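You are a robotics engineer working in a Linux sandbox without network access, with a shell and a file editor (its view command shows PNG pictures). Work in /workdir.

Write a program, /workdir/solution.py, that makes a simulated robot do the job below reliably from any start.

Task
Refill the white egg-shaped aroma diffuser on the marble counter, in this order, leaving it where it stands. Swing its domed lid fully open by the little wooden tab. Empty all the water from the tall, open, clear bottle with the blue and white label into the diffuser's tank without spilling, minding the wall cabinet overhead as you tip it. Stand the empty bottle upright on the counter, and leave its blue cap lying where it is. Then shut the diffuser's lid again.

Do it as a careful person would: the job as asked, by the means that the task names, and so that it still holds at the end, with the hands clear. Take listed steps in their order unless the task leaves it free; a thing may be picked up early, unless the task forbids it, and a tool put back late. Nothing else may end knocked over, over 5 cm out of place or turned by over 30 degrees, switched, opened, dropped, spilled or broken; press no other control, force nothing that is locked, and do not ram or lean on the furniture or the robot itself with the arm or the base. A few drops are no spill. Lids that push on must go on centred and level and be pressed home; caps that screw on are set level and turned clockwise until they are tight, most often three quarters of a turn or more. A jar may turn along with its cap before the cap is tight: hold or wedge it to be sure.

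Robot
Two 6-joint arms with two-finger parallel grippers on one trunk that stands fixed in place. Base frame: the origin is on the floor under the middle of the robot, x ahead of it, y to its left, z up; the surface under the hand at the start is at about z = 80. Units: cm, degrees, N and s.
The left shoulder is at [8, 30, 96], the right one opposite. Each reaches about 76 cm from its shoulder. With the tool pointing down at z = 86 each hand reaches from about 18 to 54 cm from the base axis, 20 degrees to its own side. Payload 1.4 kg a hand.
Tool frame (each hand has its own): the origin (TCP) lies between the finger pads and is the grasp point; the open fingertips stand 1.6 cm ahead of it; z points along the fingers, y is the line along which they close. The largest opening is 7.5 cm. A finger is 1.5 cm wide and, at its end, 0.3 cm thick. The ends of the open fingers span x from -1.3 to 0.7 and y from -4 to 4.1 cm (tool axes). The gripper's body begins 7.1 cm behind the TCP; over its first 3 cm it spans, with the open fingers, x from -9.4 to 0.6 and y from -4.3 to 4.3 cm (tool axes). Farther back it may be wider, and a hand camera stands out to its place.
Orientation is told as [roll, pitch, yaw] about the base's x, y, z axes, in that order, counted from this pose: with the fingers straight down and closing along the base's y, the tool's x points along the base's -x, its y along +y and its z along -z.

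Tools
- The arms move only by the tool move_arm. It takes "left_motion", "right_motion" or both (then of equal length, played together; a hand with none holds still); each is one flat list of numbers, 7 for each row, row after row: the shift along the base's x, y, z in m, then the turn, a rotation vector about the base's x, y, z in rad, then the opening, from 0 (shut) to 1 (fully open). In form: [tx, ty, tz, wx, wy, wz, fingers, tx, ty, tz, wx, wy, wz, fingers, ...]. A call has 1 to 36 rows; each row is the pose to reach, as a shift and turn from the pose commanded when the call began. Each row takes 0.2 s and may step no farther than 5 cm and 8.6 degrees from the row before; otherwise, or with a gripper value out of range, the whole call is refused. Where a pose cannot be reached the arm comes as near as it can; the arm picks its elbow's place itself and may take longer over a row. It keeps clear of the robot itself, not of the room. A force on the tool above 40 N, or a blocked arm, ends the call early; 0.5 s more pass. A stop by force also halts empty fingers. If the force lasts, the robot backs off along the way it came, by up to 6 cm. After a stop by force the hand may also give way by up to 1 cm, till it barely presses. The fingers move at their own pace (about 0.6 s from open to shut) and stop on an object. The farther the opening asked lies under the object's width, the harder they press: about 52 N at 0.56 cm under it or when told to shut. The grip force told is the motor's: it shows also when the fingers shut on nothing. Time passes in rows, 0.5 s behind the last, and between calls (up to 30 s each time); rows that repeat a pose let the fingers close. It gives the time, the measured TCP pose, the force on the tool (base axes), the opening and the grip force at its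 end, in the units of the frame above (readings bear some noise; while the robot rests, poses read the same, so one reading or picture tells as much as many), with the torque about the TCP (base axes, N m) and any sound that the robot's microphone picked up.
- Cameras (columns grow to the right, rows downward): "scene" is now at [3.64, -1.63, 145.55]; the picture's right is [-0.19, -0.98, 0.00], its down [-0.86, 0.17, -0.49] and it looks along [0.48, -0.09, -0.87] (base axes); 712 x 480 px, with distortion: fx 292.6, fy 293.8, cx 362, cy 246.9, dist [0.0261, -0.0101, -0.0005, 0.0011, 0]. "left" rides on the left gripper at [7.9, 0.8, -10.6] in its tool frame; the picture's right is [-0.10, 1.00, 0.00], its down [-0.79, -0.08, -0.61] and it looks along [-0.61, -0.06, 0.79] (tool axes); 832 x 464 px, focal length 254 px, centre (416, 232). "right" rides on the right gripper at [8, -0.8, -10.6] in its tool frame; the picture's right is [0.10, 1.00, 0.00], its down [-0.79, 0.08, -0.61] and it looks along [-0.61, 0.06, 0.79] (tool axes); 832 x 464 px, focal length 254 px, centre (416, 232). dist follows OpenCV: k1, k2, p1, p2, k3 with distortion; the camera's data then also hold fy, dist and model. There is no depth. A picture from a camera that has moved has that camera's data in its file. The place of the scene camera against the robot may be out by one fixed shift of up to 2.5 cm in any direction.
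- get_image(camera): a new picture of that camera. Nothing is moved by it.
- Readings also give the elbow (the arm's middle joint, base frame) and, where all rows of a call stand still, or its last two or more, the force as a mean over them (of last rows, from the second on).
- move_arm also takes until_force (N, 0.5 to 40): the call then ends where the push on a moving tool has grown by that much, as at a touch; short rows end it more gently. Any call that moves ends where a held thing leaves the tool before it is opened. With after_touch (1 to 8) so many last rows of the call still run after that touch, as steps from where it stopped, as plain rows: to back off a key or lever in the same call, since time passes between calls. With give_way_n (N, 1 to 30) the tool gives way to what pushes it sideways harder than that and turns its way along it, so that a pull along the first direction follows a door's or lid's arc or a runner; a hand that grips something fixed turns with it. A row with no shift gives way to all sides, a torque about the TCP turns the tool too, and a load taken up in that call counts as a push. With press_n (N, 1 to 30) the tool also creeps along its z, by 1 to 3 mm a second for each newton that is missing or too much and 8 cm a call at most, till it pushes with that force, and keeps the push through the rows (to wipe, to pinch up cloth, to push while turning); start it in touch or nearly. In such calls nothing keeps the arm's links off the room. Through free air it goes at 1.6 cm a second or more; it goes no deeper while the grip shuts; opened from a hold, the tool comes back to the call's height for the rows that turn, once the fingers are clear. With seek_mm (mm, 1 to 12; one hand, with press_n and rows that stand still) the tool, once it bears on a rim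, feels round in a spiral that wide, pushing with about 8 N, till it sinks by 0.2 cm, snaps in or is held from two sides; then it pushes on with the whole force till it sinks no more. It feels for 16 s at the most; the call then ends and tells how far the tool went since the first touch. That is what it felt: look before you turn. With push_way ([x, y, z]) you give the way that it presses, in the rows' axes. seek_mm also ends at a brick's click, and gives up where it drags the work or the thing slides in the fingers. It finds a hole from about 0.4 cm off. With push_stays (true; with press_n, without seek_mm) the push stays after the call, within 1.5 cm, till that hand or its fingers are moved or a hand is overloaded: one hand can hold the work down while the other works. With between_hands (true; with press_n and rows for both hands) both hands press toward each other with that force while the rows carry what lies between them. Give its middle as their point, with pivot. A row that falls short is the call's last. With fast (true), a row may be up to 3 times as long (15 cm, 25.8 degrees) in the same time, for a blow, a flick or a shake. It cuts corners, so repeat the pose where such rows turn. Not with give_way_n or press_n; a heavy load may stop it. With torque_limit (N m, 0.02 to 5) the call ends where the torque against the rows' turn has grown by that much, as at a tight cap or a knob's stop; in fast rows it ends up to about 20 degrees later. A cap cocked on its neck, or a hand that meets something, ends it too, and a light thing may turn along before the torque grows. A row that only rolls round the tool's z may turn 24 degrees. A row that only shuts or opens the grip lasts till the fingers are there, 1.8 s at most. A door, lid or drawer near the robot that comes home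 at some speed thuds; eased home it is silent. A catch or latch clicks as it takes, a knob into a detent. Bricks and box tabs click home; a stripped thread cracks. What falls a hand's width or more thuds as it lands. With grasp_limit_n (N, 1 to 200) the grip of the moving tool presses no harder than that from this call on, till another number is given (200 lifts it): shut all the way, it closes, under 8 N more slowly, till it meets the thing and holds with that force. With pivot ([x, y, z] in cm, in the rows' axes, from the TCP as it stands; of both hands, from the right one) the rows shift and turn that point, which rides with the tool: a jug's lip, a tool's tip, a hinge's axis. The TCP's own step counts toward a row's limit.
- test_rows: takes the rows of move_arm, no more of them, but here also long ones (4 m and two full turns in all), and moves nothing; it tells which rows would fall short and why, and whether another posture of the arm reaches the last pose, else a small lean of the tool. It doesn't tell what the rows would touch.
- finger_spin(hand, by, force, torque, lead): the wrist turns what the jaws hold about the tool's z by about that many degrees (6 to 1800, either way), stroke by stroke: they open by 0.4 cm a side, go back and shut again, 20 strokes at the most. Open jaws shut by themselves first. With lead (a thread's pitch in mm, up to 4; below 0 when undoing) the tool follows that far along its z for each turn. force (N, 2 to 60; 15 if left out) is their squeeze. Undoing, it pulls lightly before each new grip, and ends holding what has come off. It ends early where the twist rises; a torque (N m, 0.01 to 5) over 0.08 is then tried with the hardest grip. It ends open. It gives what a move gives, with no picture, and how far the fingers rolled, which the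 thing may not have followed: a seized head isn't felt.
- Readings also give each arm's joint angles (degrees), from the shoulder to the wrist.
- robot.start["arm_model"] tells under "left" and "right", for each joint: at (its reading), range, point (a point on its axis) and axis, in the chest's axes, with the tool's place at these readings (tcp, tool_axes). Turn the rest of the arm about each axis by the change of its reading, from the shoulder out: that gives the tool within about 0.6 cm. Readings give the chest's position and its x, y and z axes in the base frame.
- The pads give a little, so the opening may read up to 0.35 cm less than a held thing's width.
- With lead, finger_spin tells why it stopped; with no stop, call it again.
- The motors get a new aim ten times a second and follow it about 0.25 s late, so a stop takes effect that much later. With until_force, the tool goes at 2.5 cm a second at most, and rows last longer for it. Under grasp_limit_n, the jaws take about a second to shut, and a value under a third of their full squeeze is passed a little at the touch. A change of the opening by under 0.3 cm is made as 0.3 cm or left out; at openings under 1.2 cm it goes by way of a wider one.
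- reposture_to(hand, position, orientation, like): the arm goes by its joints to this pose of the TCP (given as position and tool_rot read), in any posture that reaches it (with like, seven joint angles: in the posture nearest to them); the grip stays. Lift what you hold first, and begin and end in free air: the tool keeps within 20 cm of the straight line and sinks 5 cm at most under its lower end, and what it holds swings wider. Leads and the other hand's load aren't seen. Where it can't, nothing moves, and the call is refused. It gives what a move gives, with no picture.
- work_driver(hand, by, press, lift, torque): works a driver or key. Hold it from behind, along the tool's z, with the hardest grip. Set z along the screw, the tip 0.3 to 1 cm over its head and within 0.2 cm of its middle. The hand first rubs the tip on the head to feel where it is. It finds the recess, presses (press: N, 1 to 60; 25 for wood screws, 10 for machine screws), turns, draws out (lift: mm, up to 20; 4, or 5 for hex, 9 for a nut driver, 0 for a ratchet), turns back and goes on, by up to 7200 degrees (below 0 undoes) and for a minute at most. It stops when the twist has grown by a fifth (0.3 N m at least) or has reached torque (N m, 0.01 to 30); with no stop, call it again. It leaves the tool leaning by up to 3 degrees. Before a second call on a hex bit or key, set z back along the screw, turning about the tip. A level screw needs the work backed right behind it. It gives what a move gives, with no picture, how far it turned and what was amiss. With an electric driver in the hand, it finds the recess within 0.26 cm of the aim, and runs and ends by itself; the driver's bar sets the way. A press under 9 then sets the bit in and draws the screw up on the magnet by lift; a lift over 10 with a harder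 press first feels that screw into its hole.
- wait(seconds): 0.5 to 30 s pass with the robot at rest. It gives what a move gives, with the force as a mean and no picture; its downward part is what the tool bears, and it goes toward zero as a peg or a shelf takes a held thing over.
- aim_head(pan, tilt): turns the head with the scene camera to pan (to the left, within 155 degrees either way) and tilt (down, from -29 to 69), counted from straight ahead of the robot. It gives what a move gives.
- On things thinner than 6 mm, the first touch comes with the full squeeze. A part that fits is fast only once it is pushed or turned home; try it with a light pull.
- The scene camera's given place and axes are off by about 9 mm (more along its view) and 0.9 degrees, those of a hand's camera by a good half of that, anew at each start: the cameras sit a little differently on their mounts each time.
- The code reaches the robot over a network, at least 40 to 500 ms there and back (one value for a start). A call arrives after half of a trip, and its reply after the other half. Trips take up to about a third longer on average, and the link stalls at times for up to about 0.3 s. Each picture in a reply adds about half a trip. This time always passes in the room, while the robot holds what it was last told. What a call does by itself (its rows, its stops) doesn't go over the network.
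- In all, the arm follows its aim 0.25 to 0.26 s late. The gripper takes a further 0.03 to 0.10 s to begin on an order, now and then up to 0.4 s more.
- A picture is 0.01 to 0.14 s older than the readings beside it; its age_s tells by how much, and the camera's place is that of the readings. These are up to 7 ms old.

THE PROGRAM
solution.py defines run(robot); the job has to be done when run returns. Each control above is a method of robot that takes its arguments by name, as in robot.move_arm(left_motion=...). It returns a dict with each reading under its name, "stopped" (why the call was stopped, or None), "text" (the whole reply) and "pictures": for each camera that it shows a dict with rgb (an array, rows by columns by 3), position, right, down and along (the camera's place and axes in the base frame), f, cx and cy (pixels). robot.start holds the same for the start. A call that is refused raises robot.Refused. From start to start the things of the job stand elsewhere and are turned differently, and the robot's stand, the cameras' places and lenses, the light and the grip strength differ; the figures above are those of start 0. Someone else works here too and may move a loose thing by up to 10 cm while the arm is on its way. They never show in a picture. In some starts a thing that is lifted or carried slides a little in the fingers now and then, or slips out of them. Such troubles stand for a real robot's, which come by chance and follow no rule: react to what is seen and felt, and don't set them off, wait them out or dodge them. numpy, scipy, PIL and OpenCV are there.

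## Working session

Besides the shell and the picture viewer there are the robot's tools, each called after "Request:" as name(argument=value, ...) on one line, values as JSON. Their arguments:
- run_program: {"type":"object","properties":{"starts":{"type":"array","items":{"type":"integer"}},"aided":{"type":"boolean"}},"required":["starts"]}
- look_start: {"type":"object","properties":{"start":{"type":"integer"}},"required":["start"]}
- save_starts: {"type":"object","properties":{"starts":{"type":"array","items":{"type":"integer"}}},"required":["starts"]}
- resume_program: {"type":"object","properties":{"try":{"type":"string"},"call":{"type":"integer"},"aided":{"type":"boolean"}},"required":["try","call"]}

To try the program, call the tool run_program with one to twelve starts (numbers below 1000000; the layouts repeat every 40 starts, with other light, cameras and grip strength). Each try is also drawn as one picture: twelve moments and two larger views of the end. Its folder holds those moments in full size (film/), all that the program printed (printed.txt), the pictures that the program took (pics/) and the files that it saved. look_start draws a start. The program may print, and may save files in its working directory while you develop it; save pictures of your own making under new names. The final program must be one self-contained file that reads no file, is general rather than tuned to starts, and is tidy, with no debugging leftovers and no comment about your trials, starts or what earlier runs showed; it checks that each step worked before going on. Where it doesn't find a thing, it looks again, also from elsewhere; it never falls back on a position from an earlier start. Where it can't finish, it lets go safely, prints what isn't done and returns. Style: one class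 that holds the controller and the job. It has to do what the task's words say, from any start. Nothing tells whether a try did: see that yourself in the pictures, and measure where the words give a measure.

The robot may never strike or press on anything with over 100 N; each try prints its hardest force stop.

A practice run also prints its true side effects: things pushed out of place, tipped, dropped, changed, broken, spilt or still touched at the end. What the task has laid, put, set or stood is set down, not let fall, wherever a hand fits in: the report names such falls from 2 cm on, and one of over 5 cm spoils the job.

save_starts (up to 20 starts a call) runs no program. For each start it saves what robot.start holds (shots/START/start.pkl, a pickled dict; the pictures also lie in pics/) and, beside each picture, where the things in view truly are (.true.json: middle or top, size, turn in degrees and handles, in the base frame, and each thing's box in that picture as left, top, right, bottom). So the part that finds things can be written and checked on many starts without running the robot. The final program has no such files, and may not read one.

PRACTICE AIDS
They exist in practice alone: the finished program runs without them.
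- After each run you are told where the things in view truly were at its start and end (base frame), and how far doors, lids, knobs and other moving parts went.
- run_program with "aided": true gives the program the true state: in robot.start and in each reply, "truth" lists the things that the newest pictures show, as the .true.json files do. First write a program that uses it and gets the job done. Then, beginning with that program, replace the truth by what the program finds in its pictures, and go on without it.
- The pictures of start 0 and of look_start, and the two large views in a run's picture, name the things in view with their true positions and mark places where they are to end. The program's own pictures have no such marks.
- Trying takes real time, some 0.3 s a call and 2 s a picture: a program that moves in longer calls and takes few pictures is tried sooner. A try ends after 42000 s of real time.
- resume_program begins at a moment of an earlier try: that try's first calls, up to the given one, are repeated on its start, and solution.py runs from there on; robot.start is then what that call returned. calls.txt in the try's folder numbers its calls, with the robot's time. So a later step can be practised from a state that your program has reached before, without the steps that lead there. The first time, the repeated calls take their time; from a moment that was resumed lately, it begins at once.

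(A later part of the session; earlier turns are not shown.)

View /workdir/v/a.png

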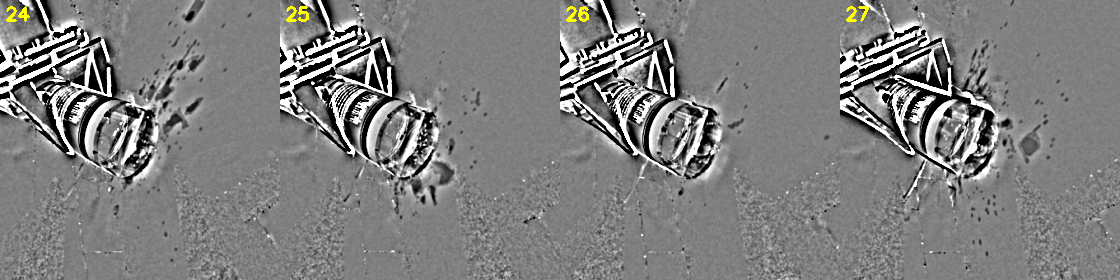

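```bash
cd /workdir && wc src/* && cat build.sh && cat src/00_head.py
```

```text
  280  1974 13279 src/00_head.py
  556  3820 33094 src/10_vision.py
   94   503  4981 src/20_motion.py
  217  1704 13960 src/30_plan.py
  296  1410 14341 src/40_job.py
 1443  9411 79655 total
#!/bin/bash
cd /workdir; cat src/*.py > dev/core.py; cat src/*.py "$@" > solution.py
"""Refill the aroma diffuser: open its lid, empty the bottle into it, stand the bottle up, shut the lid.

Lengths are in cm and angles in radians. One Kalman filter holds where the things are and how far
the arms and cameras are from their readings; it is fed by fitting outlines to the pictures. Every
motion is planned with the arm's own kinematics against a model of the room.
"""
import math
from types import SimpleNamespace

import cv2
import numpy as np
from scipy.ndimage import distance_transform_edt, grey_erosion, map_coordinates
from scipy.spatial.transform import Rotation

DEG = math.pi / 180
UP = np.array([0.0, 0.0, 1.0])
HANDS = ("right", "left")
CAMERAS = ("scene",) + HANDS
OTHER = {"right": "left", "left": "right"}
SIDE = {"right": 1, "left": -1}
THINGS = ("bottle", "diffuser")

# The arm, from the shoulder out.
ARM_BASE = {hand: np.array([6.0, -30.0 * side, 96.0]) for hand, side in SIDE.items()}
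SHOULDER, UPPER_ARM, FOREARM, WRIST, HAND, CRANK = 2.0, 26.4, 25.22, 7.4, 16.62, 4.4
FOREARM_BEND = 13.76 * DEG
JOINT_LOW = np.radians([-140, -84, 24, -86, 8, -116])
JOINT_HIGH = np.radians([140, 114, 166, 86, 172, 116])
# How far friction makes each joint trail its command, and how much more for each cm of reach.
JOINT_FRICTION = np.radians([[0.2, 0, 0.5, 0.33, 0.24, 0.28], [0, 0.019, 0, 0, 0, 0]])
# The trunk's platform and shoulders as boxes (middle, half size), alike to the left and right.
TRUNK = np.array([[[0, 0, 80], [17.0, 43, 6.5]], [[0, 30, 80], [11.5, 4.5, 21]]])
REST = np.radians([-4, -36, 119, 62, 90, 0])
# Where the head looks, and how the arms are turned from their rest, to see the counter anew.
LOOKS = ((-12, 50, [0, 0, 0, 0, 0, 0]), (-25, 56, [14, 0, -6, 4, 0, 0]), (0, 46, [4, -6, 0, -6, -15, 0]))
TOOL_DOWN = np.diag([-1.0, 1.0, -1.0])
FULL_OPENING = 7.5
CAMERA_PLACE = {"right": np.array([8.02, -0.75, -10.52]), "left": np.array([7.91, 0.86, -10.63])}
CAMERA_AXES = {hand: np.array([[0.0975 * side, 0.9952, 0.0], [-0.7871, 0.0771 * side, -0.612],
                               [-0.6091, 0.0596 * side, 0.7908]]).T for hand, side in SIDE.items()}
# A finger's outline as its own camera sees it (tool axes, y counted outward from the pad).
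FINGER_OUTLINE = np.array([[-3.51, 0, -2.4], [-0.7, 0, 1.6], [0.59, 0, 1.6], [0.59, 0.26, 1.6],
                           [0.71, 0.66, -1.22], [0.74, 1.88, -4.2]])
FINGER_HULL = np.vstack([FINGER_OUTLINE, [[0.8, 2.6, -5.4], [0.8, 2.6, -6.5], [0.8, 0, -6.5], [-5, 0, -4]]])
PALM_HULL = np.array([[x, y, z] for x in (-9.2, 0.8) for y in (-4.5, 4.5) for z in (-5.4, -8.3)])
# Points on the ends of the shut fingers.
FINGERTIP = np.array([0.0, 0.0, 1.6])
FINGERTIP_POINTS = np.array([[0.6 - share * (1.3 + 0.7 * back), side * (0.26 + 0.145 * back), 1.6 - back]
                             for back in (0, 0.25, 0.5, 0.8, 1.1, 1.5, 1.9, 2.4, 3.0, 3.8)
                             for share in (0, 0.3, 0.65, 1) for side in (1, -1)])
# Balls (x, y, z, radius) that hold a finger and the rest of the hand; the first of them are the fingers' ends.
FINGER_BALLS = np.array([[-0.45, 0.13, 1.35, 0.3], [0.35, 0.13, 1.35, 0.3], [-1.3, 0.2, 0, 0.45], [0.3, 0.2, 0, 0.45],
                         [-2.3, 0.35, -1.5, 0.6], [0.2, 0.35, -1.5, 0.6], [-3.3, 0.6, -3.2, 0.9], [-0.1, 0.7, -3.2, 1.0],
                         [-0.4, 1.3, -5.2, 1.4], [-4.2, 1.3, -5.0, 1.4], [-7.7, 1.2, -5.3, 1.5]])
TIP_BALLS = 14
HAND_BALLS = np.array([[x, y, -7.2, 1.8] for x in (-7.8, -4.3, -0.7) for y in (-3.2, 0, 3.2)]
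                      + [[-4.4, 0, z, 3.1] for z in (-10.5, -13.5, -16.5)]
                      + [[8.6, 0, -11.3, 2.4], [4.5, 0, -11.3, 1.0], [1, 0, -11.3, 1.0]])

# The furniture, and the centimetre grid on which the things that stand about are mapped.
COUNTER, COUNTER_DEPTH = 80.0, 55.0
MAP_CORNER, MAP_SIZE = np.array([15.0, -62.0, COUNTER]), (72, 112, 40)
TILE_HEIGHT, TALLEST = 15.08, 24.0
CABINET_HEIGHT, CABINET_DEPTH = 50.0, 25.0
SOCKET_HEIGHT, PLUGS_HALF = 22.0, np.array([4.0, 6.0, 3.2])

# The diffuser as (radius, height) profiles; its x axis points from the hinge to the tab.
FOOT_PROFILE = np.array([[5.34, 0.0], [6.08, 1.2], [5.9, 3.6]])
BODY_PROFILE = np.array([[5.28, 3.6], [5.56, 5.5], [5.22, 8.3], [4.63, 11.0]])
DOME_PROFILE = np.array([[4.62, 11.05], [3.25, 12.9], [1.8, 13.65], [0.3, 14.1]])
HINGE = np.array([-4.8, 0.0, 11.1])
TAB_MIDDLE, TAB_HALF = np.array([4.94, 0.0, 11.5]), np.array([0.79, 1.11, 0.18])
LID_OPEN, OPEN_ENOUGH, SHUT_ENOUGH = 105 * DEG, 97 * DEG, 3.5 * DEG
DIFFUSER_SPREAD = [2.5, 2.5, 0.15, 1.3 * DEG, 1.3 * DEG, 0.25]

# The bottle: its profile, and the heights of its blue band, label line and neck ring.
BOTTLE_RADIUS, BOTTLE_HEIGHT, NECK_RADIUS = 3.39, 18.8, 1.51
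BOTTLE_PROFILE = np.array([[3.4, 0.0], [3.4, 13.5], [1.6, 17.0], [1.5, 18.8]])
BOTTLE_BALLS = np.array([[0, 0, z, r] for z, r in ((2.4, 3.8), (5.5, 3.7), (8.5, 3.7), (11.5, 3.7), (15, 2.7), (17.6, 1.8))])
BAND_LOW, BAND_HIGH, LABEL_TOP, NECK_RING = 2.49, 4.12, 11.45, 17.31
LIP = np.array([1.25, 0.0, BOTTLE_HEIGHT])
BOTTLE_SPREAD = [2.5, 2.5, 0.03, 0.003, 0.003]
# How far a thing may have been nudged on the counter, and the bottle may have slid in the fingers.
NUDGE = {"diffuser": np.array([0.9, 0.9, 0, 0.005, 0.005, 0.12]), "bottle": np.array([0.9, 0.9, 0, 0, 0])}
SLIP = np.array([1.2, 0.05, 0.8, 5 * DEG, 8 * DEG])
# Ways to hold it (the tool's dip, the height of the grip), and from how far behind and above the hand may come.
GRIPS = ((13 * DEG, 9.1), (18 * DEG, 7.8), (7 * DEG, 10.4))
APPROACHES = ((7.0, 1.5), (5.0, 6.0))
LIFT, SQUEEZE = 4.0, 20
# The pour: tilt, then how far the lip stays short of the tank's middle and over its rim.
POUR = np.array([[0, 11, 12], [15, 8.5, 10.8], [30, 5.5, 8.7], [44, 2.8, 6.2], [56, 1.5, 4.2], [68, 1.1, 3.0],
                 [80, 1.1, 2.3], [92, 1.15, 2.0], [104, 1.7, 2.0], [116, 1.0, 2.0], [130, 0.3, 2.0]]) * [DEG, 1, 1]
# The tilts at which the aim is checked while no water runs yet, and then the tilt row by row:
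# in one brisk sweep, as a thin stream splashes.
DRY_TILTS = np.radians([44, 68])
WET_TILTS = np.radians(np.r_[69, 71, np.linspace(73.5, 104, 13), np.linspace(106, 130, 16)])
DRAINED = 124 * DEG

# Plans that cost more than this touch something or overrun a joint.
FEASIBLE = 50
MOST_STEPS = 12

# Kinds of outline, told along the outline's outward normal.
COOLER, WARMER, BLUE_LINE, ANY_EDGE, TILE_EDGE, BRIGHTER = range(6)


def unit(v):
    return v / (np.linalg.norm(v, axis=-1, keepdims=True) + 1e-12)


def about(axis, angle):
    """Rotation matrices about the x (0), y (1) or z (2) axis."""
    angle = np.asarray(angle, float)
    i, j = (axis + 1) % 3, (axis + 2) % 3
    m = np.zeros(angle.shape + (3, 3))
    m[..., axis, axis] = 1
    m[..., i, i] = m[..., j, j] = np.cos(angle)
    m[..., j, i] = np.sin(angle)
    m[..., i, j] = -m[..., j, i]
    return m


def turn(vector):
    """The rotation matrices of rotation vectors."""
    return Rotation.from_rotvec(vector).as_matrix()


def turn_vector(matrix):
    return Rotation.from_matrix(matrix).as_rotvec()


def tilted(xy):
    return turn([xy[0], xy[1], 0.0])


def rotate(matrix, vector):
    return np.einsum("...ij,...j->...i", matrix, vector)


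def along(points, at):
    """Places on the broken lines through rows of points, with at running from 0 to 1."""
    at = np.asarray(at) * (points.shape[-2] - 1)
    k = np.minimum(at.astype(int), points.shape[-2] - 2)
    return points[..., k, :] + (points[..., k + 1, :] - points[..., k, :]) * (at - k)[..., None]


def tool_axes(heading, dip, roll):
    """Axes of a tool that points at a heading, dips under the level and is rolled about its fingers."""
    return about(2, heading) @ about(1, np.asarray(dip) - math.pi / 2) @ TOOL_DOWN @ about(2, roll)


def circle(radius, height, count=32):
    a = np.arange(count) * 2 * math.pi / count
    return np.column_stack([radius * np.cos(a), radius * np.sin(a), np.full(count, height)])


def revolve(profile):
    return np.vstack([circle(r, z) for r, z in profile])


def profile_distance(profile, points):
    """Signed distance, a little short at the edges, from the convex solid that a profile sweeps out."""
    r, z = np.hypot(points[..., 0], points[..., 1]), points[..., 2]
    side = -np.inf
    for (r0, z0), (r1, z1) in zip(profile[:-1], profile[1:]):
        side = np.maximum(side, ((r - r0) * (z1 - z0) - (z - z0) * (r1 - r0)) / math.hypot(r1 - r0, z1 - z0))
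    return np.maximum(side, np.maximum(profile[0, 1] - z, z - profile[-1, 1]))


def box_distance(middle, half, points):
    d = np.abs(points - middle) - half
    return np.linalg.norm(np.maximum(d, 0), axis=-1) + np.minimum(d.max(-1), 0)


def forward(hand, q):
    """The joints' places and the tool's pose for joint angles q (any leading shape)."""
    side, q = SIDE[hand], np.asarray(q, float)
    swing = about(2, side * q[..., 0])
    pitch = q[..., 1] + q[..., 2] + q[..., 3]
    shoulder = ARM_BASE[hand] + SHOULDER * swing[..., 0]
    elbow = shoulder + UPPER_ARM * (swing @ about(1, q[..., 1]))[..., 2]
    wrist = elbow + FOREARM * (swing @ about(1, q[..., 1] + q[..., 2] - FOREARM_BEND))[..., 2]
    link = swing @ about(1, pitch)
    knuckle = wrist + WRIST * link[..., 2]
    axes = link @ about(0, side * (q[..., 4] - math.pi / 2)) @ about(2, side * q[..., 5])
    tcp = knuckle + HAND * axes[..., 2] + CRANK * axes[..., 0]
    return SimpleNamespace(shoulder=shoulder, elbow=elbow, wrist=wrist, knuckle=knuckle,
                           motor=-link[..., 0], tcp=tcp, axes=axes)


def inverse(hand, tcp, axes):
    """Joint angles for tool poses; a pose out of reach gets an elbow angle below its range."""
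    side = SIDE[hand]
    w = tcp - HAND * axes[..., 2] - CRANK * axes[..., 0] - ARM_BASE[hand]
    swing = np.arctan2(w[..., 1], w[..., 0])
    local = about(2, -swing) @ axes
    z, x = local[..., 2], local[..., 0]
    pitch = np.arctan2(z[..., 0], z[..., 2]) % (2 * math.pi)
    u = np.hypot(w[..., 0], w[..., 1]) - SHOULDER - WRIST * np.sin(pitch)
    v = w[..., 2] - WRIST * np.cos(pitch)
    c = (u * u + v * v - UPPER_ARM ** 2 - FOREARM ** 2) / (2 * UPPER_ARM * FOREARM)
    bend = np.arccos(np.clip(c, -1, 1))
    lift = np.arctan2(u, v) - np.arctan2(FOREARM * np.sin(bend), UPPER_ARM + FOREARM * np.cos(bend))
    elbow = bend + FOREARM_BEND - np.maximum(c - 1, 0)
    x0 = np.stack([np.cos(pitch), np.zeros_like(pitch), -np.sin(pitch)], -1)
    roll = np.arctan2((x * np.cross(z, x0)).sum(-1), (x * x0).sum(-1))
    return np.stack([side * swing, lift, elbow, pitch - lift - elbow,
                     math.pi / 2 - side * np.arcsin(np.clip(z[..., 1], -1, 1)), side * roll], -1)


def friction(q):
    arm = forward("right", q)
    return JOINT_FRICTION[0] + JOINT_FRICTION[1] * np.linalg.norm((arm.knuckle - arm.shoulder)[:2])


def joint_room(q):
    """How far the joint nearest to an end of its range is from it."""
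    return np.minimum(q - JOINT_LOW, JOINT_HIGH - q).min(-1)


def shortfall(value, wanted, leeway=0.0):
    """A cost that grows as a margin is used up, and is unbearable once its leeway is gone too."""
    return 4 * np.maximum(1 - value / wanted, 0) ** 2 + 120 * np.maximum(-value / wanted, 0) + 1000 * (value < -leeway)


def cheapest_path(layers, toll):
    """The cheapest way through layers of costs on a grid, by one cell a layer at most; toll is by axis."""
    offsets = np.indices((3,) * len(toll)) - 1
    fees = np.tensordot(toll, np.abs(offsets), 1)
    totals = [layers[0]]
    for layer in layers[1:]:
        totals.append(layer + grey_erosion(totals[-1], structure=-fees, mode="nearest"))
    cells = [np.array(np.unravel_index(np.argmin(totals[-1]), layers[0].shape))]
    for total in totals[-2::-1]:
        near = np.clip(cells[-1] + offsets.reshape(len(toll), -1).T, 0, np.array(total.shape) - 1)
        cells.append(near[np.argmin(total[tuple(near.T)] + fees.ravel())])
    return np.array(cells[::-1]), totals[-1].min() / len(layers)


def smoothed(points, cost):
    """A path with its corners rounded off as far as that costs little."""
    limit = cost(points) + 0.25
    for _ in range(12):
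        rounder = np.vstack([points[0], (points[:-2] + 4 * points[1:-1] + points[2:]) / 6, points[-1]])
        if cost(rounder) > limit:
            break
        points = rounder
    return points


def grid(*axes):
    return np.stack(np.meshgrid(*axes, indexing="ij"), -1)


class Trouble(Exception):
    """Something did not go as planned."""


class DiffuserRefill:
    """The controller and the job."""

    def __init__(self, robot):
        self.robot = robot
        self.random = np.random.default_rng(0)
        self.joints, self.width, self.force = {}, {}, {}
        self.read(robot.start)
        self.command = {hand: self.joints[hand].copy() for hand in HANDS}
        self.sag = {hand: np.zeros(6) for hand in HANDS}
        self.opening = {hand: FULL_OPENING for hand in HANDS}
        self.pictured_at = {hand: self.joints[hand].copy() for hand in HANDS}
        self.holder = None
        self.home = None
        self.lid_touched = self.emptied = False
        self.setbacks = 0
        self.stops = {hand: [] for hand in HANDS}
        self.grip_axes = np.eye(3)
        self.clutter = np.full(MAP_SIZE, 50.0)
        self.side_wall = -45.0
        self.start_filter()
```

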